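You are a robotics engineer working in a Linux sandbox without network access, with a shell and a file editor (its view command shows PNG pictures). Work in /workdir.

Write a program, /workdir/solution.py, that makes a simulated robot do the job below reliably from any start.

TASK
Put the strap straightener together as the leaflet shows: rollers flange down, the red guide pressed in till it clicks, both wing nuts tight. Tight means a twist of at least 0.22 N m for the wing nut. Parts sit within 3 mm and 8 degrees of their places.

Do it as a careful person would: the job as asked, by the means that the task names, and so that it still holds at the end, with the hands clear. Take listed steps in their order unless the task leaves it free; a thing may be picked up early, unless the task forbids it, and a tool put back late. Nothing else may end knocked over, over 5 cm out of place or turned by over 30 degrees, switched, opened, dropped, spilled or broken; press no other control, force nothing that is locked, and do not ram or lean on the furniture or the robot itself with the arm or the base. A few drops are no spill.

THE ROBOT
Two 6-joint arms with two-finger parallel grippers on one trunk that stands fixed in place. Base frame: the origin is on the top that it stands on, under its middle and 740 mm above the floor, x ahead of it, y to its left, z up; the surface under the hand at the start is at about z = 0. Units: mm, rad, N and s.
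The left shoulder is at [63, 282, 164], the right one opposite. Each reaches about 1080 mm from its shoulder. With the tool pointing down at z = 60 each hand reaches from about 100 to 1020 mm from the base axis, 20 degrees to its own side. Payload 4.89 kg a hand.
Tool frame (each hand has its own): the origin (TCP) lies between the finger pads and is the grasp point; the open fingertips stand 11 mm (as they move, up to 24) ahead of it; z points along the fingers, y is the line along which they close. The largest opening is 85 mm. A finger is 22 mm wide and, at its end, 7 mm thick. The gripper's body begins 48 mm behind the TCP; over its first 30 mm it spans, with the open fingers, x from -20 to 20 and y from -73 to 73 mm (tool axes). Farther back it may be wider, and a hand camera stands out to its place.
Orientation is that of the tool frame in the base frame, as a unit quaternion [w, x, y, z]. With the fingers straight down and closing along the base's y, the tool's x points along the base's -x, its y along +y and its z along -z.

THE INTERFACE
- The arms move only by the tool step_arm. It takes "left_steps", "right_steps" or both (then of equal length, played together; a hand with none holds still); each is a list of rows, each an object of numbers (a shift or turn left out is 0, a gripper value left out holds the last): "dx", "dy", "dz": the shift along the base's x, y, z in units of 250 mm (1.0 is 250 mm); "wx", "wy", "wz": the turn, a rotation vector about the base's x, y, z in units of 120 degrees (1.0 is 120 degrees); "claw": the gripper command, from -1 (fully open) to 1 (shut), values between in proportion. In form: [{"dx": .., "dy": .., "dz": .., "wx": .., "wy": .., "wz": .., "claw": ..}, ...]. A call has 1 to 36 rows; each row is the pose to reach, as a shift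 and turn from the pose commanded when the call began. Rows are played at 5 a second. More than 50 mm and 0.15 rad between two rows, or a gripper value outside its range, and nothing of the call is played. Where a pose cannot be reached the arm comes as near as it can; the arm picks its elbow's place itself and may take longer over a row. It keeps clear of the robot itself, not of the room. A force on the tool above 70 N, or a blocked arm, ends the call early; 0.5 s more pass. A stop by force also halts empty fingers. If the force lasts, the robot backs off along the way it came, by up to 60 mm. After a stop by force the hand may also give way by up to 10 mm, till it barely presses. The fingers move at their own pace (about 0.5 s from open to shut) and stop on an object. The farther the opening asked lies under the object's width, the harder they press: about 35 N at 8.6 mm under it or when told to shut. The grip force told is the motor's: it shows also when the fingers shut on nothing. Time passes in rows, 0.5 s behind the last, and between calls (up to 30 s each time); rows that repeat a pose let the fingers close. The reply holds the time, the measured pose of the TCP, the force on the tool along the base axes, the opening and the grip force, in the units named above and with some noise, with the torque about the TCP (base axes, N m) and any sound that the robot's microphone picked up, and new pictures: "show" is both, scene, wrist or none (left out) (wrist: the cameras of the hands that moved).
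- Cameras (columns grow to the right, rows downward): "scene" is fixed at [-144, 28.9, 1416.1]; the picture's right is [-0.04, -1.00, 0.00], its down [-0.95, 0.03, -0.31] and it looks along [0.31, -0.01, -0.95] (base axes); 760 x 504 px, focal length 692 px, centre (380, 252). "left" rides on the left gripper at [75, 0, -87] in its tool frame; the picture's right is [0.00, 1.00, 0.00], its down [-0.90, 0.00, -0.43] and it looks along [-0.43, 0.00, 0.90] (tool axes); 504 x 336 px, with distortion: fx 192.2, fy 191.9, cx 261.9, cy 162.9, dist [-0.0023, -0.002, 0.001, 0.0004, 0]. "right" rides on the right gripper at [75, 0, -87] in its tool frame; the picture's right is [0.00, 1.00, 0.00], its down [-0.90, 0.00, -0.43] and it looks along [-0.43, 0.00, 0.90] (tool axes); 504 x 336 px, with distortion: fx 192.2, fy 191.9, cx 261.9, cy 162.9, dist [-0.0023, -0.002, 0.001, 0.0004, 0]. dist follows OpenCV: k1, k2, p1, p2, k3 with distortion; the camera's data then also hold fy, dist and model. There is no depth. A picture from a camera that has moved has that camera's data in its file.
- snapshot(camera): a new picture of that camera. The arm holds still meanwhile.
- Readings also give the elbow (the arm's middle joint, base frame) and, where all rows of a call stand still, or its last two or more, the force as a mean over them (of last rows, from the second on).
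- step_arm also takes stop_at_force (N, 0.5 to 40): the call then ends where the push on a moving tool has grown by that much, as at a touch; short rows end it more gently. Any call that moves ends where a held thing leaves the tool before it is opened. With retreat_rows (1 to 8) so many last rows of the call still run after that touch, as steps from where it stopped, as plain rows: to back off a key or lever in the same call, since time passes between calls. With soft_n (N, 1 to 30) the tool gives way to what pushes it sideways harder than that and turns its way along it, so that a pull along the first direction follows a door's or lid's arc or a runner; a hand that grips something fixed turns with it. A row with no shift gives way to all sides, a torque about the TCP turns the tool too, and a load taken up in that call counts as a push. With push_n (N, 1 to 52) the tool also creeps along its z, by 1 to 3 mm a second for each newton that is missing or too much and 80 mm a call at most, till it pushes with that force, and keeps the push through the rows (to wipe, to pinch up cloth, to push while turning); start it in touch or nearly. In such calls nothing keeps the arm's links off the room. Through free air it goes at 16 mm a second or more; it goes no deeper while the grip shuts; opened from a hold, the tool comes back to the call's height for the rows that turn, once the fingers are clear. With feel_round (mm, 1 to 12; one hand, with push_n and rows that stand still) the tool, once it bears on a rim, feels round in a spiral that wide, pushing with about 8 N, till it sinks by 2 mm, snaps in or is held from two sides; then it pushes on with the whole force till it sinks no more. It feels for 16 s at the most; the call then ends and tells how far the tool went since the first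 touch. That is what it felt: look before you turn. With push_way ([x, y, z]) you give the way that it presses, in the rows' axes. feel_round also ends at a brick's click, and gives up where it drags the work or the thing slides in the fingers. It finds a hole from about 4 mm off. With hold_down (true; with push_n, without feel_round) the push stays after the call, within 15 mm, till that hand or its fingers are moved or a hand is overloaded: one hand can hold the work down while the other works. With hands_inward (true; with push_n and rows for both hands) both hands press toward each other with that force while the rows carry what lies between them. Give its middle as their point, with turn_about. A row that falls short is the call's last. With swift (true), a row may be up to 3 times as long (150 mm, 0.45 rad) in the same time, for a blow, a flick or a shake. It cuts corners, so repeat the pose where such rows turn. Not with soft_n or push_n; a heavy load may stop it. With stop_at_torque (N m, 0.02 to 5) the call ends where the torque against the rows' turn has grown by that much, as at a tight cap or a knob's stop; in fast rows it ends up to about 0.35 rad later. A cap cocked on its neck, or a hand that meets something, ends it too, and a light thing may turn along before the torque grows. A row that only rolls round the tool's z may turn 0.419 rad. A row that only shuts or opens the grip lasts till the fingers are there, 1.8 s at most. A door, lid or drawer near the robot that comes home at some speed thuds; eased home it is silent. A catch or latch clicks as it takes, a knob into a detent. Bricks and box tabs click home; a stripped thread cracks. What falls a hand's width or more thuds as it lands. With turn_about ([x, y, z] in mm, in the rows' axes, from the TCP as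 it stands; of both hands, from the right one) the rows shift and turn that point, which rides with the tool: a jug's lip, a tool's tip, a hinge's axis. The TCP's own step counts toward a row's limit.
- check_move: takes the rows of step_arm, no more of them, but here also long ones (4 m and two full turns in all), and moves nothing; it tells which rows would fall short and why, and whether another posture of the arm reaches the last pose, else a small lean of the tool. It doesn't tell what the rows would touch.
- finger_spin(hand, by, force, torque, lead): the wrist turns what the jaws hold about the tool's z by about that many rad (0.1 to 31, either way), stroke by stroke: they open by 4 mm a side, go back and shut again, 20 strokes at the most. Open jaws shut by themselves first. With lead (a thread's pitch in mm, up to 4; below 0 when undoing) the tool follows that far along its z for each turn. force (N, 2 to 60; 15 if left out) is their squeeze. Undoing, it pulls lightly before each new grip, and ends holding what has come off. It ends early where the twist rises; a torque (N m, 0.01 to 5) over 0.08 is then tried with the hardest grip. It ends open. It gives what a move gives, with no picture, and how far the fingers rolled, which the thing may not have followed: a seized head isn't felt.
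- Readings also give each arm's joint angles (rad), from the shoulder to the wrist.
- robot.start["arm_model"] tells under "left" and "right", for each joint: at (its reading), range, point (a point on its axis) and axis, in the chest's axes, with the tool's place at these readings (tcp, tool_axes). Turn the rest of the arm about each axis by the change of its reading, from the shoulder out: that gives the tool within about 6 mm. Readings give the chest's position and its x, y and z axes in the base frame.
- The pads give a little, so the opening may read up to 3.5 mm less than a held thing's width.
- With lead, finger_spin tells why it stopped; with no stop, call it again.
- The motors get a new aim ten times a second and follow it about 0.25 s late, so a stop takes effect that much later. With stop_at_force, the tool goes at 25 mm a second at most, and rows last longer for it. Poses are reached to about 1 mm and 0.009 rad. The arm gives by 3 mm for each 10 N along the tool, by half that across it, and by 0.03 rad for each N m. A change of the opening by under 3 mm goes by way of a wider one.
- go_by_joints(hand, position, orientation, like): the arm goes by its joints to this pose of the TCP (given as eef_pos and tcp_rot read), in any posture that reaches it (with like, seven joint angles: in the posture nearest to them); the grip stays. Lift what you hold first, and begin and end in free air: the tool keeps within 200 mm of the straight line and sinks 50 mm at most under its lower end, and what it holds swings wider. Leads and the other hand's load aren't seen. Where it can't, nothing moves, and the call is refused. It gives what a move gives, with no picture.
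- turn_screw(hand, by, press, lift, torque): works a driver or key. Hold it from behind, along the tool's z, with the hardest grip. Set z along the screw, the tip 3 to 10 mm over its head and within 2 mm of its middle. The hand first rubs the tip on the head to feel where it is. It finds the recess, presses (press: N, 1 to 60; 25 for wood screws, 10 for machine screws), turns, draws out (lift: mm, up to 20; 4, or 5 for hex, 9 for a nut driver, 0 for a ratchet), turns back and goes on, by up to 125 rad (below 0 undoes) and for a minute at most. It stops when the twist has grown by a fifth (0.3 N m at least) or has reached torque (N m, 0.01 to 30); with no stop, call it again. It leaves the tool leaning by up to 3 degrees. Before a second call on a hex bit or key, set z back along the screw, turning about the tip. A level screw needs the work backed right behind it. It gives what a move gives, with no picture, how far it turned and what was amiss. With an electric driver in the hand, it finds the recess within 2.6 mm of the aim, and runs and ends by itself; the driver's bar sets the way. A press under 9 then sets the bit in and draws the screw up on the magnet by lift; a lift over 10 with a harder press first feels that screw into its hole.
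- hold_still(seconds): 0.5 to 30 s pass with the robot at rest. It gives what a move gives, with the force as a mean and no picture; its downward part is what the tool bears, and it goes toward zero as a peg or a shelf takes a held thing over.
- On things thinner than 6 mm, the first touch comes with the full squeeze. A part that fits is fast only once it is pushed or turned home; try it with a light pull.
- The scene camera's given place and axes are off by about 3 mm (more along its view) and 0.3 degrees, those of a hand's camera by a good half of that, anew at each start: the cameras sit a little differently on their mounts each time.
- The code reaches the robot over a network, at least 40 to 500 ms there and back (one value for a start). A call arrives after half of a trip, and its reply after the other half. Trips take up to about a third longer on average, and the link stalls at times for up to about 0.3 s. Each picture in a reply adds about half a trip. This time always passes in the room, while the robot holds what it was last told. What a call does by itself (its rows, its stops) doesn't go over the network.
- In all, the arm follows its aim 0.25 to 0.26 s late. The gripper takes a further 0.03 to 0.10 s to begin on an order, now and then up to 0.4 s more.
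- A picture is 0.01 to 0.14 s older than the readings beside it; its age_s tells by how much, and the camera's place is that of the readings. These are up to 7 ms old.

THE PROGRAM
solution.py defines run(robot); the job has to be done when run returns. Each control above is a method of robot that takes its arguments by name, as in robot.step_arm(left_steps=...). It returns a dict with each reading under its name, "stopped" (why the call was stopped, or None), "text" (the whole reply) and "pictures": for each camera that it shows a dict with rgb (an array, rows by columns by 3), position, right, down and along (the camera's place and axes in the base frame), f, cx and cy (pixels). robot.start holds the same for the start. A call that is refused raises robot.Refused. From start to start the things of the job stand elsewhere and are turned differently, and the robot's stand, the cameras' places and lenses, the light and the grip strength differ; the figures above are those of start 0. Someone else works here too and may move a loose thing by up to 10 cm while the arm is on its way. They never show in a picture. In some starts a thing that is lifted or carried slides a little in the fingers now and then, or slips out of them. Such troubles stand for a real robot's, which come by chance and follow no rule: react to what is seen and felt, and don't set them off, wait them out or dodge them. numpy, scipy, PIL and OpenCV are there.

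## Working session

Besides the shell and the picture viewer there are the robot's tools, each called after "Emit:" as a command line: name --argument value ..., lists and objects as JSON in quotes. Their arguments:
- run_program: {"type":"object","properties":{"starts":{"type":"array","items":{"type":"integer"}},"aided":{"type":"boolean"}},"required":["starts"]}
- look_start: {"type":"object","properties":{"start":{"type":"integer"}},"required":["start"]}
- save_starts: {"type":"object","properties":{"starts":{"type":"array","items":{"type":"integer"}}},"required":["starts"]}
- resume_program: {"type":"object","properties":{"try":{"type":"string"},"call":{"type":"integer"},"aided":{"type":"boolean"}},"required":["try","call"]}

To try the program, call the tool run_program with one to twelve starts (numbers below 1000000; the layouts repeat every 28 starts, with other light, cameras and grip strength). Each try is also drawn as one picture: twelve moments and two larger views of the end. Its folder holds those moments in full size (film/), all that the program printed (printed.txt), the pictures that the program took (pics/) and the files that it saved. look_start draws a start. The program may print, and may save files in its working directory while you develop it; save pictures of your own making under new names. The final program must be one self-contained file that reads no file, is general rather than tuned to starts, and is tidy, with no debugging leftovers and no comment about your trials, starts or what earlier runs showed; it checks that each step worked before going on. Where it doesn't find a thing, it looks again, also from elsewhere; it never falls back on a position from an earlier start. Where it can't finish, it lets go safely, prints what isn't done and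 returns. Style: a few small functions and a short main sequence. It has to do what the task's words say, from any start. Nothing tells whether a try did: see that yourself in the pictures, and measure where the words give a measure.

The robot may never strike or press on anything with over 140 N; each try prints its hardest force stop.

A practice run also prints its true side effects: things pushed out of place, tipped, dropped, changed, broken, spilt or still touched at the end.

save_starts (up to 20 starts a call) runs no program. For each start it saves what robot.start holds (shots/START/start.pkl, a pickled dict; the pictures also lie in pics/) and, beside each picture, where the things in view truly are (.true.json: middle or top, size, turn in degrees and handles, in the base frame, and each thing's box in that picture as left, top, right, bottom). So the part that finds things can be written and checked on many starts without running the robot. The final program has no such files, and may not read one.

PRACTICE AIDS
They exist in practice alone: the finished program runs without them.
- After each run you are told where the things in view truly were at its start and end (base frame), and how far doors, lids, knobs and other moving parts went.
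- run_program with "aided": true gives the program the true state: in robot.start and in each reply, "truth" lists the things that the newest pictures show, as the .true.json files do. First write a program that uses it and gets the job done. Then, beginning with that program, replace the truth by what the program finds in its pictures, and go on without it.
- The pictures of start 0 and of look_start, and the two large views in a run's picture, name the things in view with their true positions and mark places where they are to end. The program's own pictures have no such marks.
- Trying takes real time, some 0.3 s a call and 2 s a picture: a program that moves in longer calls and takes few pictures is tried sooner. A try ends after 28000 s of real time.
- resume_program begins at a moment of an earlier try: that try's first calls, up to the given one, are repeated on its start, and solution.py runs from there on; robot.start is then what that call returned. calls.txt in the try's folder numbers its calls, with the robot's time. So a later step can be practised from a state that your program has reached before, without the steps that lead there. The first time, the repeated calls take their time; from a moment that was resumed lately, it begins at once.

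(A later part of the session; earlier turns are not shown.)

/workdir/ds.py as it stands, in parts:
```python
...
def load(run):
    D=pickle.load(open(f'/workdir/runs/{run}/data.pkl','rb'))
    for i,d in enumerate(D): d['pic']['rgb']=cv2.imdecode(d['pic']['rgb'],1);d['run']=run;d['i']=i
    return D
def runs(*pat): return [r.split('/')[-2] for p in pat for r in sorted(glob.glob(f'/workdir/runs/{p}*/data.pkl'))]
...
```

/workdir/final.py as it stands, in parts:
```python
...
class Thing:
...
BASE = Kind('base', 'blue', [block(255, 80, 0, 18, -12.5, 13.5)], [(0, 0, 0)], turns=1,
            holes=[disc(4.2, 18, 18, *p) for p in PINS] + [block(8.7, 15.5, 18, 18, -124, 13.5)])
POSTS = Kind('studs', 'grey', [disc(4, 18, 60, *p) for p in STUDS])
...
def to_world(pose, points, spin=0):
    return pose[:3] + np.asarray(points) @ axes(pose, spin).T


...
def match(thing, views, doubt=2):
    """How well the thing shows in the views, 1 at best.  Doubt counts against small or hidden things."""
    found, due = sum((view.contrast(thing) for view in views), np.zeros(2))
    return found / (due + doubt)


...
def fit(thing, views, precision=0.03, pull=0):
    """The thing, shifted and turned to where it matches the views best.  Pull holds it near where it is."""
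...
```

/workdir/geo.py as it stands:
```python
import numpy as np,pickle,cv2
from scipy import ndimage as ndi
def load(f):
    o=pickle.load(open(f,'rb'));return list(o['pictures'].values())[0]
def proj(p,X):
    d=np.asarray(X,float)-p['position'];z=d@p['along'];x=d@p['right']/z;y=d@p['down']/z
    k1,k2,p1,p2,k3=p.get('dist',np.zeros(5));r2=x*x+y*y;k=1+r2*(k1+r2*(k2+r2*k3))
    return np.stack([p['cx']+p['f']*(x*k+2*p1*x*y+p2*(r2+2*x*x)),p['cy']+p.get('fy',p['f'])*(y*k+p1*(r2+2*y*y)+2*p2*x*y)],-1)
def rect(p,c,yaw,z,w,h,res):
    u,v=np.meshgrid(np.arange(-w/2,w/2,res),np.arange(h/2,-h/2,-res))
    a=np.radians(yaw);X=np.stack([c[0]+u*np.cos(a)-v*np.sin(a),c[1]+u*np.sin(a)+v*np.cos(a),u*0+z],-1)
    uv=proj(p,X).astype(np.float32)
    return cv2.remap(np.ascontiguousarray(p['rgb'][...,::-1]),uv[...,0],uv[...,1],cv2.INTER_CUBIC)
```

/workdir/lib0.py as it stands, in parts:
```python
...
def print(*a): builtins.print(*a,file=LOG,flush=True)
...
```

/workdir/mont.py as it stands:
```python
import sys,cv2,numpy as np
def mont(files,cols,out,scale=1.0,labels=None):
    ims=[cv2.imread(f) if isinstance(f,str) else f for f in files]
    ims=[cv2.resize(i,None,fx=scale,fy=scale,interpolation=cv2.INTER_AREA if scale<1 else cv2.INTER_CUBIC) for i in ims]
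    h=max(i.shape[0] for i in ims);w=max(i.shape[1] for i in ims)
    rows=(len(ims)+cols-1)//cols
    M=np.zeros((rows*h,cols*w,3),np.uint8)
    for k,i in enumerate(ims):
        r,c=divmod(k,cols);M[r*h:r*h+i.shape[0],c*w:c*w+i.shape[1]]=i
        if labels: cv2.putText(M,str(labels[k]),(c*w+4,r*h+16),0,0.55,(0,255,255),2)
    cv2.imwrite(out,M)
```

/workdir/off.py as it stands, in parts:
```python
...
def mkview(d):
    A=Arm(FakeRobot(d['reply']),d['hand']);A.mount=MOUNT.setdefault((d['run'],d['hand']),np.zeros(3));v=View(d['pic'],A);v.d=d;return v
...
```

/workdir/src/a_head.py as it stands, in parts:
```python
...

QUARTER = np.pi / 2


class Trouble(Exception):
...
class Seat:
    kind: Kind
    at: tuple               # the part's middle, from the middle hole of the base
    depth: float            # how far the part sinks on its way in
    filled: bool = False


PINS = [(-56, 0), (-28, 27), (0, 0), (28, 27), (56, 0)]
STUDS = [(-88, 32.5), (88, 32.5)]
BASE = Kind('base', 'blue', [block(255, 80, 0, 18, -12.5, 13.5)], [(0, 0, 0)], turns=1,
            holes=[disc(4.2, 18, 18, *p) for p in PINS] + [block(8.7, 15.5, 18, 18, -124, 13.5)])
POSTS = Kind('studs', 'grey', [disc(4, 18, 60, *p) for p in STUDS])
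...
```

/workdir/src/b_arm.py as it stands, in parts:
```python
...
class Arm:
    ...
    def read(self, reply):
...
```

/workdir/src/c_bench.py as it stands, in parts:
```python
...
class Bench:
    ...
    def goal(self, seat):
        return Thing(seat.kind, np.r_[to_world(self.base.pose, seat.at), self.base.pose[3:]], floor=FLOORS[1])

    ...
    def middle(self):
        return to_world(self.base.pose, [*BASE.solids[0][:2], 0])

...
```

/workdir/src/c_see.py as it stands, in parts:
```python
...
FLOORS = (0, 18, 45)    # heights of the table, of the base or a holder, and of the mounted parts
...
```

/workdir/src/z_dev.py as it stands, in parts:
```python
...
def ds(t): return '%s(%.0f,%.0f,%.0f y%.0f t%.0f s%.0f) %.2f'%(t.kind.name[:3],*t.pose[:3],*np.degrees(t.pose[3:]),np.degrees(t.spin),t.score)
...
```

```bash
cd /workdir && cat src/b_arm.py
```

```text
# ---------------------------------------------------------------- the arms

TRAVEL, CARRY = 200, 125    # height of the tool when empty and when it holds a part


class Arm:
    def __init__(self, robot, name):
        self.robot, self.name = robot, name
        self.side = 1 if name == 'left' else -1
        self.foot = np.array(robot.start['arm_model'][name]['point'][0][:2])
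        self.mount = np.zeros(3)    # correction of the camera's place, in the hand's axes
        self.calibrated = self.parked = False
        self.read(robot.start)

    def read(self, reply):
        w, x, y, z = reply[self.name + '_tcp_rot']
        joints = reply[self.name + '_joint angles']
        self.axes = Rotation.from_quat([x, y, z, w]).as_matrix() * [-1, 1, -1]
        self.bearing = -self.side * joints[0]
        wound = self.side * (joints[6] - joints[0])
        yaw = wound + wrap(np.arctan2(-self.axes[0, 1], self.axes[1, 1]) - wound)
        self.pose = np.r_[reply[self.name + '_eef_pos'], yaw, np.arctan2(self.axes[2, 0], self.axes[2, 2])]
        self.opening = reply[self.name + '_width']
        return reply

    def step(self, rows, **options):
        return self.read(self.robot.step_arm(**{self.name + '_steps': rows}, **options))

    def rows(self, poses):
        turns = Rotation.from_matrix([axes(p) @ self.axes.T for p in poses]).as_rotvec() / np.radians(120)
        shifts = (np.array(poses)[:, :3] - self.pose[:3]) / 250
        return [dict(zip(('dx', 'dy', 'dz', 'wx', 'wy', 'wz'), row)) for row in np.hstack([shifts, turns]).tolist()]

    def path(self, waypoints, stride=40):
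        poses = [self.pose]
        for end in waypoints:
            change = end - poses[-1]
            count = int(max(np.linalg.norm(change[:3]) / stride, np.linalg.norm(change[3:]) / 0.125)) + 1
            poses += list(np.linspace(poses[-1], end, count + 1)[1:])
        return poses[1:]

    def can(self, waypoints):
        poses = self.path(waypoints)
        rows = self.rows(poses[::-1][::len(poses) // 30 + 2][::-1])
        try:
            return 'every row is in reach' in self.robot.check_move(**{self.name + '_steps': rows})['text']
        except self.robot.Refused:
            return False

    def go(self, *waypoints, stride=40, exact=False, slack=0, **options):
        """Moves through the waypoints and eases into the last one; it may be stopped as far as slack before that."""
        *poses, last = [self.pose] + self.path(waypoints, stride)
        back = poses[-1] - last
        size = np.linalg.norm(back[:3]) + 1e-6
        tail = ((.5, 12), (.3, 3), (.2, .8), (.15, .45), (.1, .3), (.05, .15), (0, 0)) if exact else ((.3, 10), (0, 0))
        poses = poses[1:] + [last + back * min(share, left / size) for share, left in tail]
        while poses:
            turned = np.cumsum(np.linalg.norm(np.diff(np.array(poses)[:, 3:], axis=0), axis=1))
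            count = min(36, 1 + sum(turned < 2.7))
            reply = self.step(self.rows(poses[:count]), **options)
            if reply['stopped'] and np.linalg.norm(self.pose[:3] - last[:3]) < slack:
                return
            if reply['stopped'] or np.linalg.norm(self.pose[:3] - poses[count - 1][:3]) > 12:
                raise Trouble(reply['stopped'] or 'the arm fell short')
            poses = poses[count:]

    def settle(self, pose, within):
        """Goes to a pose nearby and corrects the last millimetres."""
        for _ in range(4):
            self.go(pose, stride=20, exact=True)
            error = pose - self.pose
            if np.linalg.norm(error[:2]) < within and abs(error[2]) < 2.5 and np.linalg.norm(error[3:]) < within / 100:
                return

    def rise(self, height):
        """Goes straight up, slowly at first."""
        self.go(raised(self.pose, 7), raised(self.pose, 16), raised(self.pose, max(28, height - self.pose[2])), stride=30)

    def grip(self, opening):
        """Sets the fingers and gives the opening that they end at."""
        self.step([{'claw': float(np.clip(1 - opening / 42.5, -1, 1))}])
        return self.opening

    def press(self, force, radius):
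        """Presses down, feeling round for a hole.  Gives what was felt and heard."""
        reply = self.step([{'dx': 0}] * 4, push_n=force, feel_round=radius, push_way=[0, 0, -1])
        if 'left the tool' in reply['text']:
            raise Trouble(reply['stopped'])
        return reply['text']

    def wrist(self, pose):
        """The distance from the arm's foot to the wrist, and the arm's bearing, at this pose."""
        x, y = to_world(pose, [0, 0, 242])[:2] - self.foot
        radius = np.hypot(x, y)
        return radius, np.arctan2(y, x) + self.side * np.arcsin(min(1, 134 / radius))

    def unwound(self, pose):
        """The same pose with the yaw that the last joint can take."""
        bearing = self.wrist(pose)[1]
        return np.r_[pose[:3], bearing + wrap(pose[3] - bearing), pose[4]]

    def strain(self, pose):
        """How awkward the pose is for this arm."""
        radius, bearing = self.wrist(pose)
        height = pose[2] + 242 * np.cos(pose[4]) - max(0, np.linalg.norm(pose[:2] - self.foot) - radius) / 2
        return ((max(0, 310 - radius) / 25) ** 2 + (max(0, radius - 780) / 30) ** 2
                + (max(0, 130 - height) / 7) ** 2 + 25 * pose[4] ** 2
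                + 40 * max(0, abs(wrap(pose[3] - bearing)) - 2.3) ** 2 + 0.2 * abs(wrap(pose[3] - bearing)))

    def ring(self, bearing, radius, height):
        """The pose of the arm stretched out by this radius at this bearing."""
        c, s = np.cos(bearing), np.sin(bearing)
        return np.r_[self.foot + radius * np.array([c, s]) + 134 * self.side * np.array([s, -c]), height, bearing, 0]

    def route(self, poses, height):
        """Waypoints up, over and on through the poses, or None if they are out of reach."""
        turn = self.unwound(poses[-1]) - poses[-1]
        poses = [pose + turn for pose in poses]
        up, over = (np.r_[p[:2], max(p[2], height), p[3:]] for p in (self.pose, poses[0]))
        if np.linalg.norm(over - up) < 40 and np.linalg.norm(over[3:] - up[3:]) < 0.3:
            return poses if self.can(poses) else None
        bend = self.ring((self.bearing + self.wrist(over)[1]) / 2, 330, max(up[2], over[2]))
        bend[3:] = (up[3:] + over[3:]) / 2
        return next((way for way in ([up, over, *poses], [up, bend, over, *poses]) if self.can(way)), None)

    def travel(self, poses, height=TRAVEL):
        way = self.route(poses, height)
        if way is None:
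            raise Trouble('out of reach')
        self.go(*way)

    def swing(self, bearing):
        return [self.ring(b, 200, 715) for b in np.linspace(self.bearing, bearing, 7)]

    def park(self):
        """Stands the arm upright and turns its shoulder away from the work."""
        if not self.parked:
            up = np.r_[self.pose[:2], max(self.pose[2], TRAVEL), self.pose[3:]]
            self.go(up, self.ring(self.bearing, 330, 450), *self.swing(-2.1 * self.side))
            self.parked = True

    def unpark(self):
        if self.parked:
            self.go(*self.swing(-0.3 * self.side), self.ring(-0.3 * self.side, 330, 400))
            self.parked = False
```

```bash
cd /workdir && cat src/c_see.py
```

```text
# ---------------------------------------------------------------- seeing

TINTS = {   # log(red / green) and log(blue / green), with the picture balanced on the table
    'table': [(-0.2, -0.24)], 'grey': [(0.02, -0.11)], 'blue': [(-0.24, 0.18)], 'wood': [(0.2, -0.4), (0.03, -0.34)],
    'orange': [(0.52, -0.5), (0.6, -0.9)], 'red': [(0.9, -0.15)], 'brass': [(0.15, -0.72), (0.05, -1.2), (0.3, -1.1)]}
FLOORS = (0, 18, 45)    # heights of the table, of the base or a holder, and of the mounted parts


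def colour_maps(rgb):
    """For each colour, how much each pixel is of it, from 0 to 1."""
    rgb = rgb.astype(np.float32) + 4
    tint = np.log(rgb[..., ::2] / rgb[..., 1:2])
    off = np.linalg.norm(tint - TINTS['table'][0], axis=-1)
    table = off <= max(0.13, np.percentile(off, 1))
    tint += TINTS['table'][0] - np.median(tint[table], axis=0)
    light = rgb.max(-1) / np.median(rgb[..., 1][table])
    lit = np.clip(5 * (light - 0.3), 0, 1)
    away = {name: np.min([np.linalg.norm(tint - np.float32(t), axis=-1) for t in tints], axis=0)
            for name, tints in TINTS.items()}
    around = cv2.morphologyEx(light, cv2.MORPH_CLOSE, np.ones((21, 21)))
    maps = {'hole': np.clip(2.8 * (0.92 - light / around), 0, 1)}
    for name, own in away.items():
        other = np.min([d for n, d in away.items() if n != name], axis=0)
        maps[name] = np.clip(0.5 + (other - own) / (other + own), 0, 1) * (lit if name == 'grey' else 1)
    # Against the table, a blurred edge lies where a part's redness has dropped to a half.
    redness = np.maximum(rgb[..., 1] * (np.exp(tint[..., 0] - TINTS['table'][0][0]) - 1), 0)
    share = redness / (cv2.dilate(redness, np.ones((5, 5))) + 1)
    rim = cv2.dilate(np.uint8(maps['table'] > 0.7), np.ones((5, 5))) > 0
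    for name in ('grey', 'orange', 'red', 'brass'):
        maps[name] = np.where(rim, share * cv2.dilate(maps[name], np.ones((3, 3))), maps[name])
    return maps


class View:
    """A picture from a hand's camera."""

    def __init__(self, picture, arm):
        self.arm, self.hand_axes, self.place = arm, arm.axes, np.array(picture['position'])
        self.axes = np.array([picture[k] for k in ('right', 'down', 'along')]).T
        self.lens = np.array([[picture['f'], 0, picture['cx']], [0, picture.get('fy', picture['f']), picture['cy']], [0, 0, 1]])
        rgb = cv2.undistort(picture['rgb'], self.lens, np.array(picture.get('dist', [0.0] * 5)))
        self.maps = colour_maps(rgb)
        self.valid = cv2.erode(np.float32(rgb.any(-1)), np.ones((3, 3)), borderValue=0)
        tips = [(x, y * (arm.opening / 2 - 1), -finger_reach(arm.opening) - 2) for x, y in ((-12, 0), (11, -1), (11, 1))]
        (_, row), *sides = self.project(arm.pose[:3] + np.array(tips) @ arm.axes.T).round().astype(int)
        left, right = sorted(side[0] for side in sides)
        self.valid[row:, :left] = self.valid[row:, right:] = self.valid[row + 80:] = 0
        self.table = cv2.erode(cv2.medianBlur(np.uint8(self.maps['table'] > 0.7), 3), np.ones((3, 3)), borderValue=0)
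        self.grounds = np.array([self.maps['table'], np.maximum(self.maps['wood'], self.maps['blue'])]) > 0.66

    @property
    def position(self):
        return self.place + self.hand_axes @ self.arm.mount

    def project(self, points):
        p = (points - self.position) @ (self.axes @ self.lens.T)
        return p[..., :2] / np.maximum(p[..., 2:], 5)

    def on_level(self, pixel, height):
        """Where the ray through the pixel comes to this height."""
        ray = self.axes @ np.linalg.solve(self.lens, [*pixel, 1])
        return self.position + ray * (height - self.position[2]) / min(ray[2], -1e-3)

    def sees_through(self, points):
        """Which of the points have the bare table behind them."""
        pixels = np.clip(self.project(points).round(), 0, np.array(self.table.shape[::-1]) - 1).astype(int)
        return self.table[pixels[..., 1], pixels[..., 0]] > 0

    def draw(self, thing, solids, holes=()):
        """A window round the thing and the share of each pixel in it that the solids cover."""
        shapes = self.project(to_world(thing.pose, corners((*solids, *holes)), thing.spin))
        low, high = (np.clip(p, 0, self.valid.shape[::-1]).astype(int)
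                     for p in (shapes.min((0, 1)) - 6, shapes.max((0, 1)) + 7))
        size = np.maximum(high - low, 0)
        if size.min() < 1:
            return np.s_[:1, :1], np.zeros((1, 1), np.float32)
        fine = np.zeros(size[::-1] * 4, np.uint8)
        for i, shape in enumerate((shapes - low) * 4 + 1.5):
            cv2.fillConvexPoly(fine, cv2.convexHull(np.int32(np.clip(shape, -2e4, 2e4) * 8)), 255 * (i < len(solids)), shift=3)
        cover = cv2.resize(fine, tuple(size), interpolation=cv2.INTER_AREA) / np.float32(255)
        return np.s_[low[1]:high[1], low[0]:high[0]], cover

    def without(self, things):
        """The same view with these things blanked out."""
        view = copy(self)
        view.valid = self.valid.copy()
        for thing in things:
            window, cover = self.draw(thing, thing.kind.solids)
            view.valid[window] *= cv2.dilate(cover, np.ones((3, 3))) == 0
        return view

    def surround(self, thing):
        """The shares of the band round the thing's outline that are table, and wood or base."""
        window, cover = self.draw(thing, thing.kind.solids)
        inner, outer = (cv2.dilate(cover, np.ones((n, n))) > 0 for n in (5, 13))
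        band = (outer & ~inner) * self.valid[window]
        size = max(band.sum(), min(0.8 * (outer & ~inner).sum(), 500), 80)
        return np.array([(band * ground[window]).sum() for ground in self.grounds]) / size

    def contrast(self, thing):
        """The contrast found along the thing's outline and holes, and the contrast that there should be."""
        kind = thing.kind
        eye = to_local(thing.pose, self.position, thing.spin)
        holes = [hole for hole in kind.holes if np.copysign(1, hole[6]) * eye[2] > 0.3 * np.linalg.norm(eye)]
        marks = [(kind.colour, kind.faces, holes) if thing.upright and kind.faces else (kind.colour, kind.solids, ())]
        sums = np.zeros(2)
        for colour, solids, holes in marks + [('hole', holes, ())] * bool(holes):
            window, cover = self.draw(thing, solids, holes)
            valid = self.valid[window]
            weight = (cover * cv2.blur(valid, (9, 9)) - cv2.blur(cover * valid, (9, 9))) * valid
            sums += (weight * (self.maps[colour][window] - 0.5)).sum(), (weight * (cover - 0.5)).sum()
        return sums


def match(thing, views, doubt=2):
    """How well the thing shows in the views, 1 at best.  Doubt counts against small or hidden things."""
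    found, due = sum((view.contrast(thing) for view in views), np.zeros(2))
    return found / (due + doubt)


def climb(score, start, steps, precision=0.03):
    """Looks for the highest score near the start, along the entries that have a step.  Gives the place and the score."""
    ways = np.diag(steps)[np.nonzero(steps)]
    simplex = np.vstack([np.zeros(len(ways)), np.eye(len(ways))]) - 0.2
    best = minimize(lambda x: -score(start + x @ ways), simplex[0], method='Nelder-Mead',
                    options=dict(initial_simplex=simplex, xatol=precision, fatol=1))
    return start + best.x @ ways, -best.fun


def fit(thing, views, precision=0.03, pull=0):
    """The thing, shifted and turned to where it matches the views best.  Pull holds it near where it is."""
    reach = np.abs(corners(tuple(thing.kind.solids))).max()
    steps = np.array([3, 3, 0, 3 / reach if thing.lying or thing.kind.turns <= 2 else 0, 0])

    def score(pose):
        return match(replace(thing, pose=pose), views) - pull * np.linalg.norm((pose - thing.pose)[:4] * [1, 1, 0, reach])
    pose, best = climb(score, thing.pose, steps, precision)
    return replace(thing, pose=pose, score=best)


def patches(colour, view):
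    """The middle and the area in the picture, and the direction on the table, of each patch of this colour."""
    mask = cv2.morphologyEx(np.uint8(view.maps[colour] * view.valid > 0.55), cv2.MORPH_CLOSE, np.ones((2, 2)))
    _, labels, stats, middles = cv2.connectedComponentsWithStats(mask)
    for index in np.flatnonzero(stats[1:, 4] >= 5) + 1:
        along = np.linalg.eigh(np.cov(np.nonzero(labels == index)[::-1]))[1][:, 1]
        x, y, _ = view.on_level(middles[index] + along, 0) - view.on_level(middles[index], 0)
        yield middles[index], stats[index, 4], np.arctan2(y, x)


def possible(thing):
    """An axle stands only in a hole, and nothing behind the robot counts."""
    return thing.pose[0] > -50 and (thing.kind is not AXLE or thing.lying or thing.floor == FLOORS[1])


def guesses(kind, view, middle, area, direction):
    """The ways in which a part of this kind could lie where the patch is."""
    for floor in FLOORS:
        for height, tilt, spin in kind.rests:
            faces = kind.faces if kind.faces and not tilt else None
            place = view.on_level(middle, floor + height + (faces[0][6] if faces else 0))[:2]
            thing = Thing(kind, np.r_[place, floor + height, direction, tilt], spin, floor)
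            if np.linalg.norm(place - view.place[:2]) > 1.3 * view.place[2] or not possible(thing):
                continue
            if not 0.3 < area / (view.draw(thing, faces or kind.solids)[1].sum() + 1) < 2:
                continue
            if kind.turns == 1:     # a long part, which may be only half in the picture
                poses = [np.r_[to_world(thing.pose, [shift, 0, 0]), direction + turn, 0]
                         for shift in range(-64, 65, 8) for turn in (0, np.pi)]
            else:
                poses = [thing.pose + [0, 0, 0, k * np.pi / 12, 0] for k in range(24 if thing.lying else 24 // kind.turns)]
            yield from sorted((replace(thing, pose=pose) for pose in poses), key=lambda t: -match(t, [view]))[:2 + 2 * (kind.turns == 1)]


def stands_free(thing, view):
    table, stand = view.surround(thing)
    return table + stand > 0.83 and (stand if thing.floor else table) > 0.3


def likelihood(thing):
    """Parts mostly stand upright on the table, and axles in their holder."""
    usual = thing.kind.rests[0][0] + FLOORS[thing.kind is AXLE]
    return (1 if thing.upright else 0.94) * (1 if abs(thing.pose[2] - usual) < 8 else 0.93)


def detect(kinds, views):
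    """The things of these kinds that the views agree on."""
    found = []
    for view in views:
        for kind in kinds:
            for patch in patches(kind.colour, view):
                ways = [fit(way, [view], 0.2) for way in guesses(kind, view, *patch) if view.surround(way).sum() > 0.5]
                ways = [way for way in ways if way.score > 0.3 and stands_free(way, view)]
                for way in ways:
                    if way.score > 0.8 * max(w.score for w in ways):
                        clear = [v for v in views if v.surround(way).sum() > 0.5]
                        way = fit(way, clear, 0.1)
                        found.append((match(way, clear, 12) * likelihood(way), way))
    things = []
    for _, thing in sorted(found, key=lambda pair: -pair[0]):
        clear = [v for v in views if v.surround(thing).sum() > 0.5]
        if match(thing, clear) > 0.35 and all(gap(other, thing.pose[:3]) > 5 for other in things):
            things.append(thing)
            views = [view.without([thing]) for view in views]
    return things
```

```bash
cd /workdir && cat src/c_bench.py
```

```text
# ---------------------------------------------------------------- what is where

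class Bench:
    """The arms, and all that their cameras have shown."""

    def __init__(self, robot):
        self.robot, self.seats = robot, leaflet()
        self.arms = Arm(robot, 'left'), Arm(robot, 'right')
        self.arm, self.base = self.arms[0], None
        self.things, self.overviews, self.misses = [], [], []

    def use(self, arm):
        for other in self.arms:
            if other is not arm:
                other.park()
        arm.unpark()
        self.arm = arm

    def goal(self, seat):
        return Thing(seat.kind, np.r_[to_world(self.base.pose, seat.at), self.base.pose[3:]], floor=FLOORS[1])

    def mounted(self):
        return [Thing(POSTS, self.base.pose)] + [self.goal(seat) for seat in self.seats if seat.filled]

    def middle(self):
        return to_world(self.base.pose, [*BASE.solids[0][:2], 0])

    def look(self):
        return View(self.robot.snapshot(camera=self.arm.name)['pictures'][self.arm.name], self.arm)

    def looks(self, poses):
        """The views from those poses that are in reach."""
        for pose in poses:
            way = self.arm.route([np.array(pose, float)], max(pose[2], 170))
            if way:
                self.arm.go(*way)
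                yield self.look()

    def find_base(self):
        for arm in sorted(self.arms, key=lambda arm: arm.parked):
            self.use(arm)
            for view in self.looks([330, arm.side * y, 400, -arm.side * QUARTER, 0] for y in (100, 500, 300, -100, 700)):
                self.overviews.append(view)
                for self.base in detect([BASE], [view]):
                    if self.calibrate() > 0.55:
                        return
        raise Trouble('the base is not to be seen')

    def calibrate(self):
        """Measures the base and the camera's place on the hand from several sides.  Gives how well they match."""
        arm, (x, y, _), yaw = self.arm, self.middle(), self.base.pose[3]
        turns = sorted(range(4), key=lambda k: arm.unwound(np.r_[x, y, 0, yaw + k * QUARTER, 0])[3])
        views = list(self.looks(np.r_[to_world(np.r_[x, y, 130 if k % 2 else 170, yaw + k * QUARTER, 0], [30, 0, 0]),
                                      yaw + k * QUARTER, 0] for k in turns))
        arm.calibrated = True
        if not views:
            return 0
        self.base = fit(self.base, views)
        views = [view.without(self.mounted()) for view in views]

        def score(values):
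            arm.mount[:] = values[5:]
            return match(Thing(BASE, values[:5]), views) - 2e-4 * values[5:] @ values[5:]
        values = np.r_[self.base.pose, arm.mount]
        for _ in range(2):
            values, best = climb(score, values, [2, 2, 0, 0.01, 0, *[2 * (len(views) > 1)] * 3])
        self.base.pose, arm.mount[:] = values[:5], values[5:] * (best > 0.55)
        return best

    def track_base(self, views, held=()):
        """Follows small shifts of the base.  Tells whether it is still there."""
        views = [view.without([*self.mounted(), *held]) for view in views]
        base = fit(self.base, views, pull=0.03)
        found, due = sum((view.contrast(base) for view in views), np.zeros(2))
        if base.score > 0.45 and due > 120:
            self.base = base
        return due < 120 or found > 0.3 * due

    def update(self, views, kinds=PARTS):
        """Brings the list of loose parts up to date."""
        views = [view.without(self.mounted() + [t for t in self.things if t.kind not in kinds]) for view in views]
        found = detect(kinds, views)

        def outdated(thing):
            clear = [view for view in views if view.surround(thing).sum() > 0.83]
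            return any(gap(new, thing.pose[:3]) < 5 for new in found) or (clear and match(thing, clear) < 0.25)
        self.things = found + [t for t in self.things if t.kind not in kinds or not outdated(t)]

    def scan(self, poses):
        views = list(self.looks(poses))
        self.overviews = (self.overviews + views)[-24:]
        self.update(views)
        return views

    def sweep(self, arm):
        """Looks along the table, on both sides of the base."""
        self.use(arm)
        ys = self.middle()[1] + arm.side * np.array([420, 250, 80, -90, -260])
        xs = np.maximum(290, arm.foot[0] + np.sqrt(np.maximum(0, 285 ** 2 - (ys - arm.foot[1]) ** 2)))
        self.scan([x, y, 220, -arm.side * QUARTER, 0] for x, y in zip(xs, ys))

    def comb(self, arm):
        """Looks from other sides and nearer to the robot, where the arm may have hidden something."""
        self.use(arm)
        ys = self.middle()[1] + np.arange(-400, 401, 200)
        places = [(x, y, 220) for x, column in ((120, ys), (300, ys[::-1])) for y in column]
        self.scan([*place, arm.wrist(np.r_[place, 0, 0])[1], 0] for place in places)

    def look_round(self):
        """Looks at the place under the hand and at the base, after something has gone wrong."""
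        arm, (x, y, _) = self.arm, self.middle()
        yaw = -arm.side * QUARTER
        views = self.scan([[*arm.pose[:2], TRAVEL, *arm.pose[3:]],
                           *([max(x, 230) + dx, y + arm.side * dy, TRAVEL, yaw, 0] for dx, dy in ((0, 100), (70, 0), (0, -100)))])
        if not self.track_base(views):
            self.find_base()
            self.things = []

    def distrust(self, thing):
        """How often a grasp at this thing has come to nothing."""
        return sum(np.linalg.norm(miss - thing.pose[:2]) < 12 for miss in self.misses)

    def find(self, kind):
        """The loose part of this kind that is nearest to the base."""
        arms = sorted(self.arms, key=lambda arm: arm.parked)
        for search, arm in [(None, None)] + [(search, arm) for arm in arms for search in (self.sweep, self.comb)]:
            if search:
                search(arm)
            parts = [t for t in self.things if t.kind is kind and t.score > 0.45 - 0.1 * bool(search) and self.distrust(t) < 3]
            if parts:
                return min(parts, key=lambda t: np.linalg.norm(t.pose[:3] - self.middle()) + 150 * self.distrust(t))
        raise Trouble('the part is not to be seen')

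    def refind(self, part):
        """The part as it shows from close by."""
        before = set(self.things)
        self.update([self.look()], [part.kind])
        near = [t for t in self.things if t not in before and np.linalg.norm(t.pose[:2] - part.pose[:2]) < 14]
        if not near:
            self.misses.append(part.pose[:2])
            self.things = [t for t in self.things if t is not part]
            raise Trouble('the part is not where it was seen')
        return near[0]

    def crowding(self, poses, opening, part, above):
        """For each pose, how near the hand comes to other things or to space that was not seen to be free."""
        hand = hand_points(opening)
        points = np.array([to_world(pose, hand) for pose in poses])
        others = [t for t in self.things if t is not part] + [self.base, Thing(FEET, np.zeros(5))] + self.mounted()
        gaps = np.array([gap(thing, points) for thing in others])
        nearest = np.vstack([gaps.min(-1), (points[..., 2] + 4 - 0.12 * hand[:, 2]).min(-1)])
        unseen = ~np.any([view.sees_through(points) for view in self.overviews], axis=0)
        unseen &= (points[..., 2] > above) & (np.minimum(gaps.min(0), gap(part, points)) > 22)
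        return 0.6 * (np.maximum(0, 7 - nearest) ** 2).sum(0) + 100 * (nearest < -2.5).any(0) + 0.25 * unseen.sum(1)

    def free_spots(self, part):
        """Places with bare table all round, the nearest to the base first."""
        size = 40 + np.abs(corners(tuple(part.kind.solids))).max()
        ring = corners((disc(size / 2, 0, 0), disc(size, 0, 0))).reshape(-1, 3)
        others = [t for t in self.things if t is not part] + [self.base]
        spots = [np.r_[x, self.middle()[1] + y, 0] for x in range(200, 420, 30) for y in range(-420, 421, 30)]
        spots = [spot for spot in spots if min(gap(thing, spot) for thing in others) > size
                 and np.any([view.sees_through(spot + ring) for view in self.overviews], axis=0).mean() > 0.85]
        return sorted(spots, key=lambda spot: np.linalg.norm(spot - self.middle()) + 2 * abs(spot[0] - 310))
```

```bash
cd /workdir && cat src/d_job.py && cat src/z_dev.py
```

```text
# ---------------------------------------------------------------- choosing grasps

TILTS = np.arange(-5, 6) * np.pi / 16


@dataclass
class Move:
    """A way to take a part to its seat or, with no seat, to a better position on the table."""
    part: Thing
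    seat: Seat
    width: float        # of the part between the fingers
    hold: np.ndarray    # the part's pose in the hand
    pick: tuple         # the hand's pose at the part
    place: tuple        # the hand's pose at the goal
    crowding: float


def facings(part, spin):
    """The yaws of a hand that grips the part at this spin, by the tilt that the part has as seen from that hand."""
    yaw, tilt = part.pose[3:]
    if part.lying:
        return [(tilt, [yaw]), (-tilt, [yaw + np.pi])] if spin == part.spin else []
    yaws = yaw - spin + np.arange(part.kind.turns) * 2 * np.pi / part.kind.turns
    return [(0, yaws)] if part.upright else [(np.pi, yaws), (-np.pi, yaws)]


def hand_on(part, yaw, lean, tilt, width):
    """The hand's pose that grips the part, whose tilt seen from the hand is lean."""
    bite = part.kind.bite + max(0, 11 * abs(np.sin(lean - tilt)) - 3)
    tips = to_world(np.r_[part.pose[:3], yaw, lean], [0, 0, bite if abs(lean) < 3 else -bite])
    tips[2] = max(tips[2], part.floor + 0.5 + 11 * abs(np.sin(tilt)))
    return backed(np.r_[tips, yaw, tilt], finger_reach(width))


def hand_for(goal, hold):
    """The hand's pose that brings the held part to the goal."""
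    pose = goal - np.r_[0, 0, 0, hold[3:]]
    pose[:3] -= axes(pose) @ hold[:3]
    return pose


def seat_goals(bench, seat, spin):
    count = 24 if seat.kind is NUT else seat.kind.turns
    return [bench.goal(seat).pose + [0, 0, 0, k * 2 * np.pi / count - spin, 0] for k in range(count)]


def table_goals(kind, spots, spin, lean):
    """A part is stood upright, one quarter turn at a time; an axle would not stand, and is laid down."""
    lay = kind is AXLE or abs(lean) > 3
    height, tilt, _ = next(rest for rest in kind.rests[1:] if rest[2] == spin) if lay else kind.rests[-(kind is COVER)]
    return [np.r_[spot[:2], height, yaw, np.copysign(tilt, lean)] for spot in spots for yaw in np.arange(12) * np.pi / 6]


def moves(bench, part, seat):
    kind, spots = part.kind, None if seat else bench.free_spots(part)[:4]
    for spin, width in kind.grips.items():
        for lean, yaws in facings(part, spin):
            goals = seat_goals(bench, seat, spin) if seat else table_goals(kind, spots, spin, lean)
            for tilt in TILTS if goals else ():
                if abs(tilt + goals[0][4] - lean) > 1.07 or (seat and kind is NUT and (tilt or spin)):
                    continue
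                picks = [hand_on(part, yaw, lean, tilt, width) for yaw in yaws]
                hold = np.r_[to_local(picks[0], part.pose[:3]), 0, lean - tilt]
                places = [hand_for(goal, hold) for goal in goals]
                ends = [[(tuple(pose), cost) for pose, cost in zip(poses, bench.crowding(poses, width + spare, part, above))
                         if cost < 100] for poses, spare, above in ((picks, 14, 0), (places, 5, 75))]
                yield from (Move(part, seat, width, hold, pick, place, a + b) for pick, a in ends[0] for place, b in ends[1])


def ranked(arm, options):
    """The moves that may suit this arm with their costs, the best first."""
    strain = lru_cache(None)(lambda pose: arm.strain(np.array(pose)))
    yaw = lru_cache(None)(lambda pose: arm.unwound(np.array(pose))[3])
    costs = [(move.crowding + strain(move.pick) + strain(move.place) + 6 * arm.parked
              + 0.3 * (abs(yaw(move.pick) - arm.pose[3]) + abs(yaw(move.place) - yaw(move.pick))), move) for move in options]
    return sorted((pair for pair in costs if pair[0] < 120), key=lambda pair: pair[0])


def plan(bench, part, seat):
    """The best move that is in reach; the arm for it is made ready."""
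    for target in (seat, None) if part.upright or part.kind is AXLE else (None,):
        options = list(moves(bench, part, target))
        choices = [(arm, ranked(arm, options)) for arm in bench.arms]
        for arm, choice in sorted((pair for pair in choices if pair[1]), key=lambda pair: pair[1][0][0]):
            bench.use(arm)
            can_pick = lru_cache(None)(lambda pose: arm.route([backed(np.array(pose), 70), np.array(pose)], TRAVEL))
            can_place = lru_cache(None)(lambda pose: arm.route([raised(np.array(pose), 60), np.array(pose)], TRAVEL))
            for _, move in choice:
                if can_pick(move.pick) and can_place(move.place):
                    return replace(move, pick=arm.unwound(np.array(move.pick)), place=np.array(move.place))
    bench.misses.append(part.pose[:2])
    raise Trouble('no grasp is in reach')


# ---------------------------------------------------------------- the steps

def approach(bench, part, seat, *distances):
    """Plans a move for the part and brings the open hand to these distances from it."""
    move = plan(bench, part, seat)
    if not bench.arm.calibrated:
        bench.calibrate()
    bench.arm.grip(move.width + 14)
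    bench.arm.travel([backed(move.pick, distance) for distance in distances])
    return move


def pick_up(bench, seat):
    """Finds a part for the seat, looks at it closely and lifts it."""
    part = bench.find(seat.kind)
    approach(bench, part, seat, 70)
    move = approach(bench, bench.refind(part), seat, 70, 27)
    arm, part = bench.arm, fit(move.part, [bench.look()], pull=0.01)
    bench.things.remove(move.part)
    bench.misses.append(part.pose[:2])
    if part.score < 0.25:
        raise Trouble('the part has gone')
    move.pick += part.pose - move.part.pose
    arm.settle(backed(move.pick, 27), 2.5)
    arm.go(move.pick, stride=9, exact=True, slack=3, stop_at_force=8)
    move.hold[:3] = to_local(arm.pose, part.pose[:3]) * [1, 0, 1]
    if abs(arm.grip(0) - move.width) > 4:
        raise Trouble('the fingers did not close on the part')
    arm.rise(CARRY)
    bench.misses.pop()
    return move


def set_down(arm, pose):
    """Lowers the held part till it touches."""
    arm.travel([raised(pose, 14)], CARRY)
    arm.go(raised(pose, -2), stride=4, slack=16, stop_at_force=3)


def insert(bench, move):
    """Lowers the held part into its seat, feeling for it."""
    arm, seat = bench.arm, move.seat
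    turn = move.place[3] - bench.goal(seat).pose[3]
    arm.travel([np.r_[move.place[:2], CARRY, move.place[3:]]], CARRY)
    for attempt in range(3):
        held = Thing(seat.kind, np.r_[to_world(arm.pose, move.hold[:3]), arm.pose[3], 0], -turn)
        if not bench.track_base([bench.look()], [held, replace(held, pose=raised(held.pose, -7))]):
            raise Trouble('the base is not where it was')
        seated = arm.unwound(hand_for(bench.goal(seat).pose + [0, 0, 0, turn, 0], move.hold))
        arm.settle(raised(seated, seat.depth + 11), 1)
        told = arm.press(10, 4 + attempt)
        short = arm.pose[2] - seated[2]
        home = short < max(4, seat.depth / 2) or (short < 9 and 'it sank' in told)
        if home and seat.kind is GUIDE:
            told += arm.press(25, 1)
            home = 'snap' in told or arm.pose[2] < seated[2] - 1
        if home:
            return
        arm.rise(CARRY)
    raise Trouble('the part does not go in')


def tighten(arm):
    for _ in range(3):
        reply = arm.read(arm.robot.finger_spin(hand=arm.name, by=25, lead=1.25, torque=0.3))
        if 'rose to the torque' in (reply['stopped'] or ''):
            return
    raise Trouble('the nut does not come tight')


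def let_go(arm):
    arm.grip(arm.opening + 5)
    if arm.pose[2] < CARRY - 5:
        arm.rise(CARRY)


def handle(bench, seat):
    """Takes a part to the seat, or one step nearer to it."""
    move = pick_up(bench, seat)
    arm = bench.arm
    if not move.seat:
        return set_down(arm, move.place)
    try:
        insert(bench, move)
    except Trouble:
        if arm.opening > move.width - 4:
            arm.rise(CARRY)
            set_down(arm, move.pick)
        raise
    if seat.kind is NUT:
        tighten(arm)
    let_go(arm)
    seat.filled = True
    bench.track_base([bench.look()])


def fill(bench, seat):
    for attempt in range(10):
        try:
            if attempt:
                let_go(bench.arm)
                bench.look_round()
            handle(bench, seat)
        except (Trouble, bench.robot.Refused) as trouble:
            print(f'{seat.kind.name}: {trouble}')
        if seat.filled:
            return


def run(robot):
    bench = Bench(robot)
    try:
        bench.find_base()
        bench.sweep(bench.arm)
        for seat in bench.seats:
            fill(bench, seat)
            if not seat.filled:
                break
        let_go(bench.arm)
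        bench.arm.rise(170)
    except (Trouble, robot.Refused) as trouble:
        print(trouble)
    missing = [seat.kind.name for seat in bench.seats if not seat.filled]
    print('Not mounted: ' + ', '.join(missing) if missing else 'The straightener is put together.')

import pickle,sys,time
LOG=open('log.txt','w');DATA=[];CLOCK=[0];B=[]
def log(*a): print('%6.1f'%CLOCK[0],*a,file=LOG,flush=True)
def f1(a): return np.round(np.r_[a[:3],np.degrees(a[3:])],1).tolist()
def ds(t): return '%s(%.0f,%.0f,%.0f y%.0f t%.0f s%.0f) %.2f'%(t.kind.name[:3],*t.pose[:3],*np.degrees(t.pose[3:]),np.degrees(t.spin),t.score)
def caller():
    f=sys._getframe(2);out=[]
    while f:
        n=f.f_code.co_name
        if n not in ('run','_run','<module>','<lambda>','<genexpr>','<listcomp>','wrapped','fill','handle','w') and f.f_code.co_filename.endswith('solution.py'): out.append(n)
        f=f.f_back
    return '/'.join(out[::-1])
class Spy:
    def __init__(s,r): s.r=r;s.start=r.start;s.Refused=r.Refused;s.last={};s.checks=0
    def __getattr__(s,name):
        def wrapped(**k):
            o=getattr(s.r,name)(**k);CLOCK[0]=o.get('clock',CLOCK[0])
            if name=='check_move': s.checks+=1;return o
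            if name=='snapshot':
                h=k['camera'];p=dict(o['pictures'][h]);p['rgb']=cv2.imencode('.png',p['rgb'])[1];b=B[0]
                DATA.append(dict(tag=caller(),hand=h,pic=p,truth=o.get('truth'),reply=s.last,clock=CLOCK[0],mount=b.arm.mount.copy(),base=b.base and b.base.pose.copy(),filled=[x.filled for x in b.seats]))
                held=[(t['name'],np.round(to_local(b.arm.pose,np.array(t['centre'])),1).tolist(),t['tilt']) for t in o.get('truth') or [] if np.linalg.norm(to_local(b.arm.pose,np.array(t['centre']))-[0,0,-20])<25]
                log('PIC',len(DATA)-1,caller(),f1(b.arm.pose),*held);return o
            s.last={a:b for a,b in o.items() if a!='pictures'}
            h=k.get('hand') or ('left' if 'left_steps' in k else 'right')
            opts={a:b for a,b in k.items() if not a.endswith('_steps') and a not in ('push_way','hand')}
            extra=[l for l in o['text'].split('\n') if not l.startswith(('clock','left_','right_','chest','stopped in','stops so','hardest')) and 'joints allow' not in l]
            if o['stopped'] or extra or set(opts)-{'stop_at_force'} or 'pick_up/grip' in caller():
                log(h[0],caller(),opts,o[h+'_eef_pos'],'w',o[h+'_width'],'F',o[h+'_contact_force'],(o['stopped'] or '').replace('the commanded pose is now the measured one',''),*extra,'T',o[h+'_torque'])
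            return o
        return wrapped
def spy(owner,name,after):
    f=getattr(owner,name) if owner else globals()[name]
    def w(*a,**k): r=f(*a,**k);after(r,*a);return r
    setattr(owner,name,w) if owner else globals().update({name:w})
spy(Bench,'__init__',lambda r,b,*a:B.append(b))
spy(Trouble,'__init__',lambda r,t,*a:log('TROUBLE',caller(),*a))
def _p(m,b,part,seat): log('PLAN',ds(part),b.arm.name,'seat' if m.seat else 'RELAY',f1(m.pick),f1(m.place),'w',m.width,'crowd %.0f'%m.crowding,'checks',b.robot.checks);b.robot.checks=0
spy(None,'plan',_p)
spy(Bench,'calibrate',lambda r,b:log('CALIB',b.arm.name,round(r,2),b.arm.mount.round(1),f1(b.base.pose)))
spy(Bench,'track_base',lambda r,b,*a:log('TRACK',r,round(b.base.score,2),f1(b.base.pose)))
spy(Bench,'scan',lambda r,b,*a:log('THINGS',*[ds(t) for t in b.things]))
spy(None,'fit',lambda r,t,*a:caller()=='pick_up' and log('FINE',ds(r),np.round(r.pose-t.pose,2)[[0,1,3]]))
_run=run
def run(robot):
    try: _run(Spy(robot))
    finally: pickle.dump(DATA,open('data.pkl','wb'));log('END')
```

```bash
cd /workdir && cat off.py ds.py t12.py lg | cut -c1-260; ls runs | tail -22 | tr '\n' ' '
```

```text
import ds,types,time,numpy as np,cv2
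from mont import mont
import glob
for f in ('a_head','b_arm','c_see','c_bench','d_job'): exec(compile(open(f'/workdir/src/{f}.py').read(),f,'exec'))
MOUNT={}
class FakeRobot:
    def __init__(s,reply): s.start=dict(reply,arm_model={'left':{'point':[[60,420,0]]},'right':{'point':[[60,-420,0]]}})
def mkview(d):
    A=Arm(FakeRobot(d['reply']),d['hand']);A.mount=MOUNT.setdefault((d['run'],d['hand']),np.zeros(3));v=View(d['pic'],A);v.d=d;return v
def truth(d,name): return [t for t in d['truth'] if t['name']==name]
def true_base(d):
    t=truth(d,'straightener base')
    if not t: return None
    p=np.r_[t[0]['centre'][:2],0,np.radians(t[0]['yaw']),0];p[:3]=to_world(p,[12.5,-13.5,0]);return p
def overlay(v,things,S=2,colour=None):
    I=v.d['pic']['rgb'][...,::-1].copy() if colour is None else np.uint8(np.dstack([v.maps[colour]*255]*3))
    I[v.valid==0]=I[v.valid==0]//2+np.uint8([60,0,60]);I=cv2.resize(I,None,fx=S,fy=S,interpolation=cv2.INTER_CUBIC)
    for t in things:
        k=t.kind;up=abs(t.pose[4])<.5
        for sh in v.project(to_world(t.pose,corners((*(up and k.faces or k.solids),*(k.holes if up else ()))),t.spin)):
            cv2.polylines(I,[cv2.convexHull(np.int32(np.clip((sh+.5)*S-.5,-5000,5000)*8))],True,(0,255,255),1,cv2.LINE_AA,3)
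    return I
import pickle,cv2,glob,numpy as np,types
from mont import mont
from geo import proj
def load(run):
    D=pickle.load(open(f'/workdir/runs/{run}/data.pkl','rb'))
    for i,d in enumerate(D): d['pic']['rgb']=cv2.imdecode(d['pic']['rgb'],1);d['run']=run;d['i']=i
    return D
def runs(*pat): return [r.split('/')[-2] for p in pat for r in sorted(glob.glob(f'/workdir/runs/{p}*/data.pkl'))]
def crop(d,X,r=32,img=None):
    u,v=proj(d['pic'],X).round().astype(int);I=d['pic']['rgb'][...,::-1] if img is None else img
    I=cv2.copyMakeBorder(np.ascontiguousarray(I),200,200,200,200,0);return I[v+200-r:v+200+r,u+200-r:u+200+r]
from off import *
import sys,pickle
M=pickle.load(open('mounts.pkl','rb'))
for r in ds.runs(*sys.argv[1:]):
    D=ds.load(r);v=mkview(D[0]);t0=time.time();f=detect([BASE],[v]);tb=M[r][1]
    MOUNT[r,'left']=M[r][0];seats=leaflet();out=[];n=0
    for d in D:
        if d['hand']!='left' or not d['tag'].endswith('refind_base/look'): 
            n+=d['tag']=='fill/refind_base/look';continue
        v=mkview(d);ins='insert' in d['tag'];n+=not ins;b=Thing(BASE,tb.copy())
        g=lambda s:Thing(s.kind,np.r_[to_world(tb,s.at),tb[3:]]);mounted=[Thing(POSTS,tb)]+[g(s) for s in seats[:n]]
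        if ins and n<16: k=seats[n].kind;mounted+=[Thing(k,np.r_[to_world(v.arm.pose,[0,0,-24.3-k.bite-z]),v.arm.pose[3],0]) for z in (0,7)]
        w=v.without(mounted);x=fit(b,[w],pull=.03);e=x.pose-tb;fo,du=w.contrast(x)
        out.append((n,ins,x.score,du,np.linalg.norm(e[:2]),np.degrees(e[3]),match(g(seats[n-1]),[v.without(mounted[:1]*0)]) if not ins else np.nan))
    a=np.array(out);print(r,[(np.round(x.pose-tb,2)[[0,1,3]].tolist(),round(float(x.score),2)) for x in f],'| track min score %.2f due %.0f..%.0f err max %.1f yaw %.2f'%(a[:,2].min(),a[:,3].min(),a[:,3].max(),a[:,4].max(),abs(a[:,5]).max()))
    print('     seen',' '.join('%d:%.2f'%(x[0],x[6]) for x in out if not x[1]))
#!/bin/bash
cut -c1-${2:-330} runs/$1*/log.txt | sed 's/the commanded pose is now the measured one//; s/stopped in row [0-9]* ([a-z]* hand): it sank and bears again, or is held from two sides/SANK/'
014_start15 014_start25 014_start9 015_start15 016_start15 017_start0 018_start15 018_start23 018_start3 018_start9 019_start1 019_start10 019_start11 019_start12 019_start13 019_start19 019_start2 019_start4 019_start5 019_start6 019_start7 019_start8 
```

```bash
cd /workdir && cat > t13.py <<'E'
from off import *
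import sys,pickle
M=pickle.load(open('mounts.pkl','rb'))
def flip(b): return replace(b,pose=np.r_[to_world(b.pose,2*np.r_[BASE.solids[0][:2],0]),b.pose[3]+np.pi,0])
for r in ds.runs('017','018','019'):
    D=ds.load(r);tb=M[r][1]
    V=[mkview(d) for d in D if 'calibrate' in d['tag'] and d['hand']=='left'][:4]
    b=Thing(BASE,tb+[3,-3,0,.02,0])
    a,c=fit(b,V),fit(flip(b),V)
    print(r,len(V),'%.2f %.2f'%(a.score,c.score),'posts %.2f %.2f'%tuple(match(Thing(POSTS,x.pose),V) for x in (a,c)))
E
python3 t13.py 2>&1 | cut -c1-200
```

```text
017_start0 0 0.00 0.00 posts 0.00 0.00
018_start15 0 0.00 0.00 posts 0.00 0.00
018_start23 0 0.00 0.00 posts 0.00 0.00
018_start3 0 0.00 0.00 posts 0.00 0.00
018_start9 0 0.00 0.00 posts 0.00 0.00
019_start1 0 0.00 0.00 posts 0.00 0.00
019_start10 0 0.00 0.00 posts 0.00 0.00
019_start11 0 0.00 0.00 posts 0.00 0.00
019_start12 0 0.00 0.00 posts 0.00 0.00
019_start13 0 0.00 0.00 posts 0.00 0.00
019_start19 0 0.00 0.00 posts 0.00 0.00
019_start2 0 0.00 0.00 posts 0.00 0.00
019_start4 0 0.00 0.00 posts 0.00 0.00
019_start5 0 0.00 0.00 posts 0.00 0.00
019_start6 0 0.00 0.00 posts 0.00 0.00
019_start7 0 0.00 0.00 posts 0.00 0.00
019_start8 0 0.00 0.00 posts 0.00 0.00
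```

```bash
cd /workdir && python3 -c "
import ds,collections
D=ds.load('019_start1');print([(d['i'],d['tag'],d['hand']) for d in D[:14]])" | cut -c1-900
```

```text
[(0, 'survey/look', 'left'), (1, 'survey/look', 'left'), (2, 'survey/look', 'left'), (3, 'survey/look', 'left'), (4, 'survey/look', 'left'), (5, 'survey/look', 'left'), (6, 'survey/look', 'left'), (7, 'survey/look', 'left'), (8, 'survey/look', 'left'), (9, 'fill/pick_up/refind/look', 'left'), (10, 'fill/pick_up/look', 'left'), (11, 'fill/insert/refind_base/look', 'left'), (12, 'fill/refind_base/look', 'left'), (13, 'fill/pick_up/refind/look', 'left')]
```

```bash
cd /workdir && sed -i "s/V=\[mkview(d) for d in D if 'calibrate' in d\['tag'\] and d\['hand'\]=='left'\]\[:4\]/V=[mkview(d) for d in D[:9] if d['reply']['left_eef_pos'][2]<180]/" t13.py && python3 t13.py 2>&1 | cut -c1-200
```

```text
017_start0 3 0.75 0.66 posts 0.40 0.00
018_start15 3 0.70 0.58 posts 0.37 0.00
018_start23 3 0.64 0.55 posts 0.26 0.00
018_start3 3 0.76 0.67 posts 0.33 0.00
018_start9 3 0.80 0.68 posts 0.37 0.01
019_start1 3 0.65 0.59 posts 0.41 0.00
019_start10 3 0.65 0.57 posts 0.34 0.00
019_start11 3 0.57 0.49 posts 0.32 0.00
019_start12 3 0.69 0.57 posts 0.40 -0.00
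019_start13 3 0.78 0.64 posts 0.37 -0.00
019_start19 3 0.57 0.49 posts 0.28 0.00
019_start2 3 0.67 0.59 posts 0.35 0.01
019_start4 3 0.56 0.49 posts 0.20 -0.01
019_start5 3 0.55 0.45 posts 0.27 0.00
019_start6 3 0.76 0.66 posts 0.35 0.00
019_start7 3 0.62 0.52 posts 0.32 0.00
019_start8 3 0.68 0.58 posts 0.31 -0.00
```

```bash
cd /workdir && python3 - <<'E'
import re
p='src/c_bench.py';s=open(p).read()
s=s.replace("""    def goal(self, seat):
        return Thing(seat.kind, np.r_[to_world(self.base.pose, seat.at), self.base.pose[3:]], floor=FLOORS[1])

    def mounted(self):
        return [Thing(POSTS, self.base.pose)] + [self.goal(seat) for seat in self.seats if seat.filled]
""","""    def mounted(self, base=None):
        base = base or self.base
        return [Thing(POSTS, base.pose)] + [seat.on(base) for seat in self.seats if seat.filled]
""")
s=s.replace("""        self.base = fit(self.base, views)
        views =""","""        turned = Thing(BASE, np.r_[2 * self.middle() - self.base.pose[:3], yaw + np.pi, 0])
        self.base = max((fit(base, views) for base in (self.base, turned)),
                        key=lambda base: base.score + sum(match(thing, views) for thing in self.mounted(base)))
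        views =""")
open(p,'w').write(s)
p='src/a_head.py';s=open(p).read()
s=s.replace("""    filled: bool = False

""","""    filled: bool = False

    def on(self, base):
        \"\"\"The part as it sits here.\"\"\"
        return Thing(self.kind, np.r_[to_world(base.pose, self.at), base.pose[3:]], floor=FLOORS[1])

""")
s=s.replace("QUARTER = np.pi / 2\n","QUARTER = np.pi / 2\nFLOORS = (0, 18, 45)    # heights of the table, of the base or a holder, and of the mounted parts\n")
open(p,'w').write(s)
p='src/c_see.py';s=open(p).read()
s=s.replace("FLOORS = (0, 18, 45)    # heights of the table, of the base or a holder, and of the mounted parts\n","")
open(p,'w').write(s)
p='src/d_job.py';s=open(p).read()
s=s.replace("bench.goal(seat)","seat.on(bench.base)")
open(p,'w').write(s)
E
grep -n "goal(" src/*.py | grep -v c_aid | cut -c1-150; ./mk z_dev
```

```text
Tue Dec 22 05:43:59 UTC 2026
```

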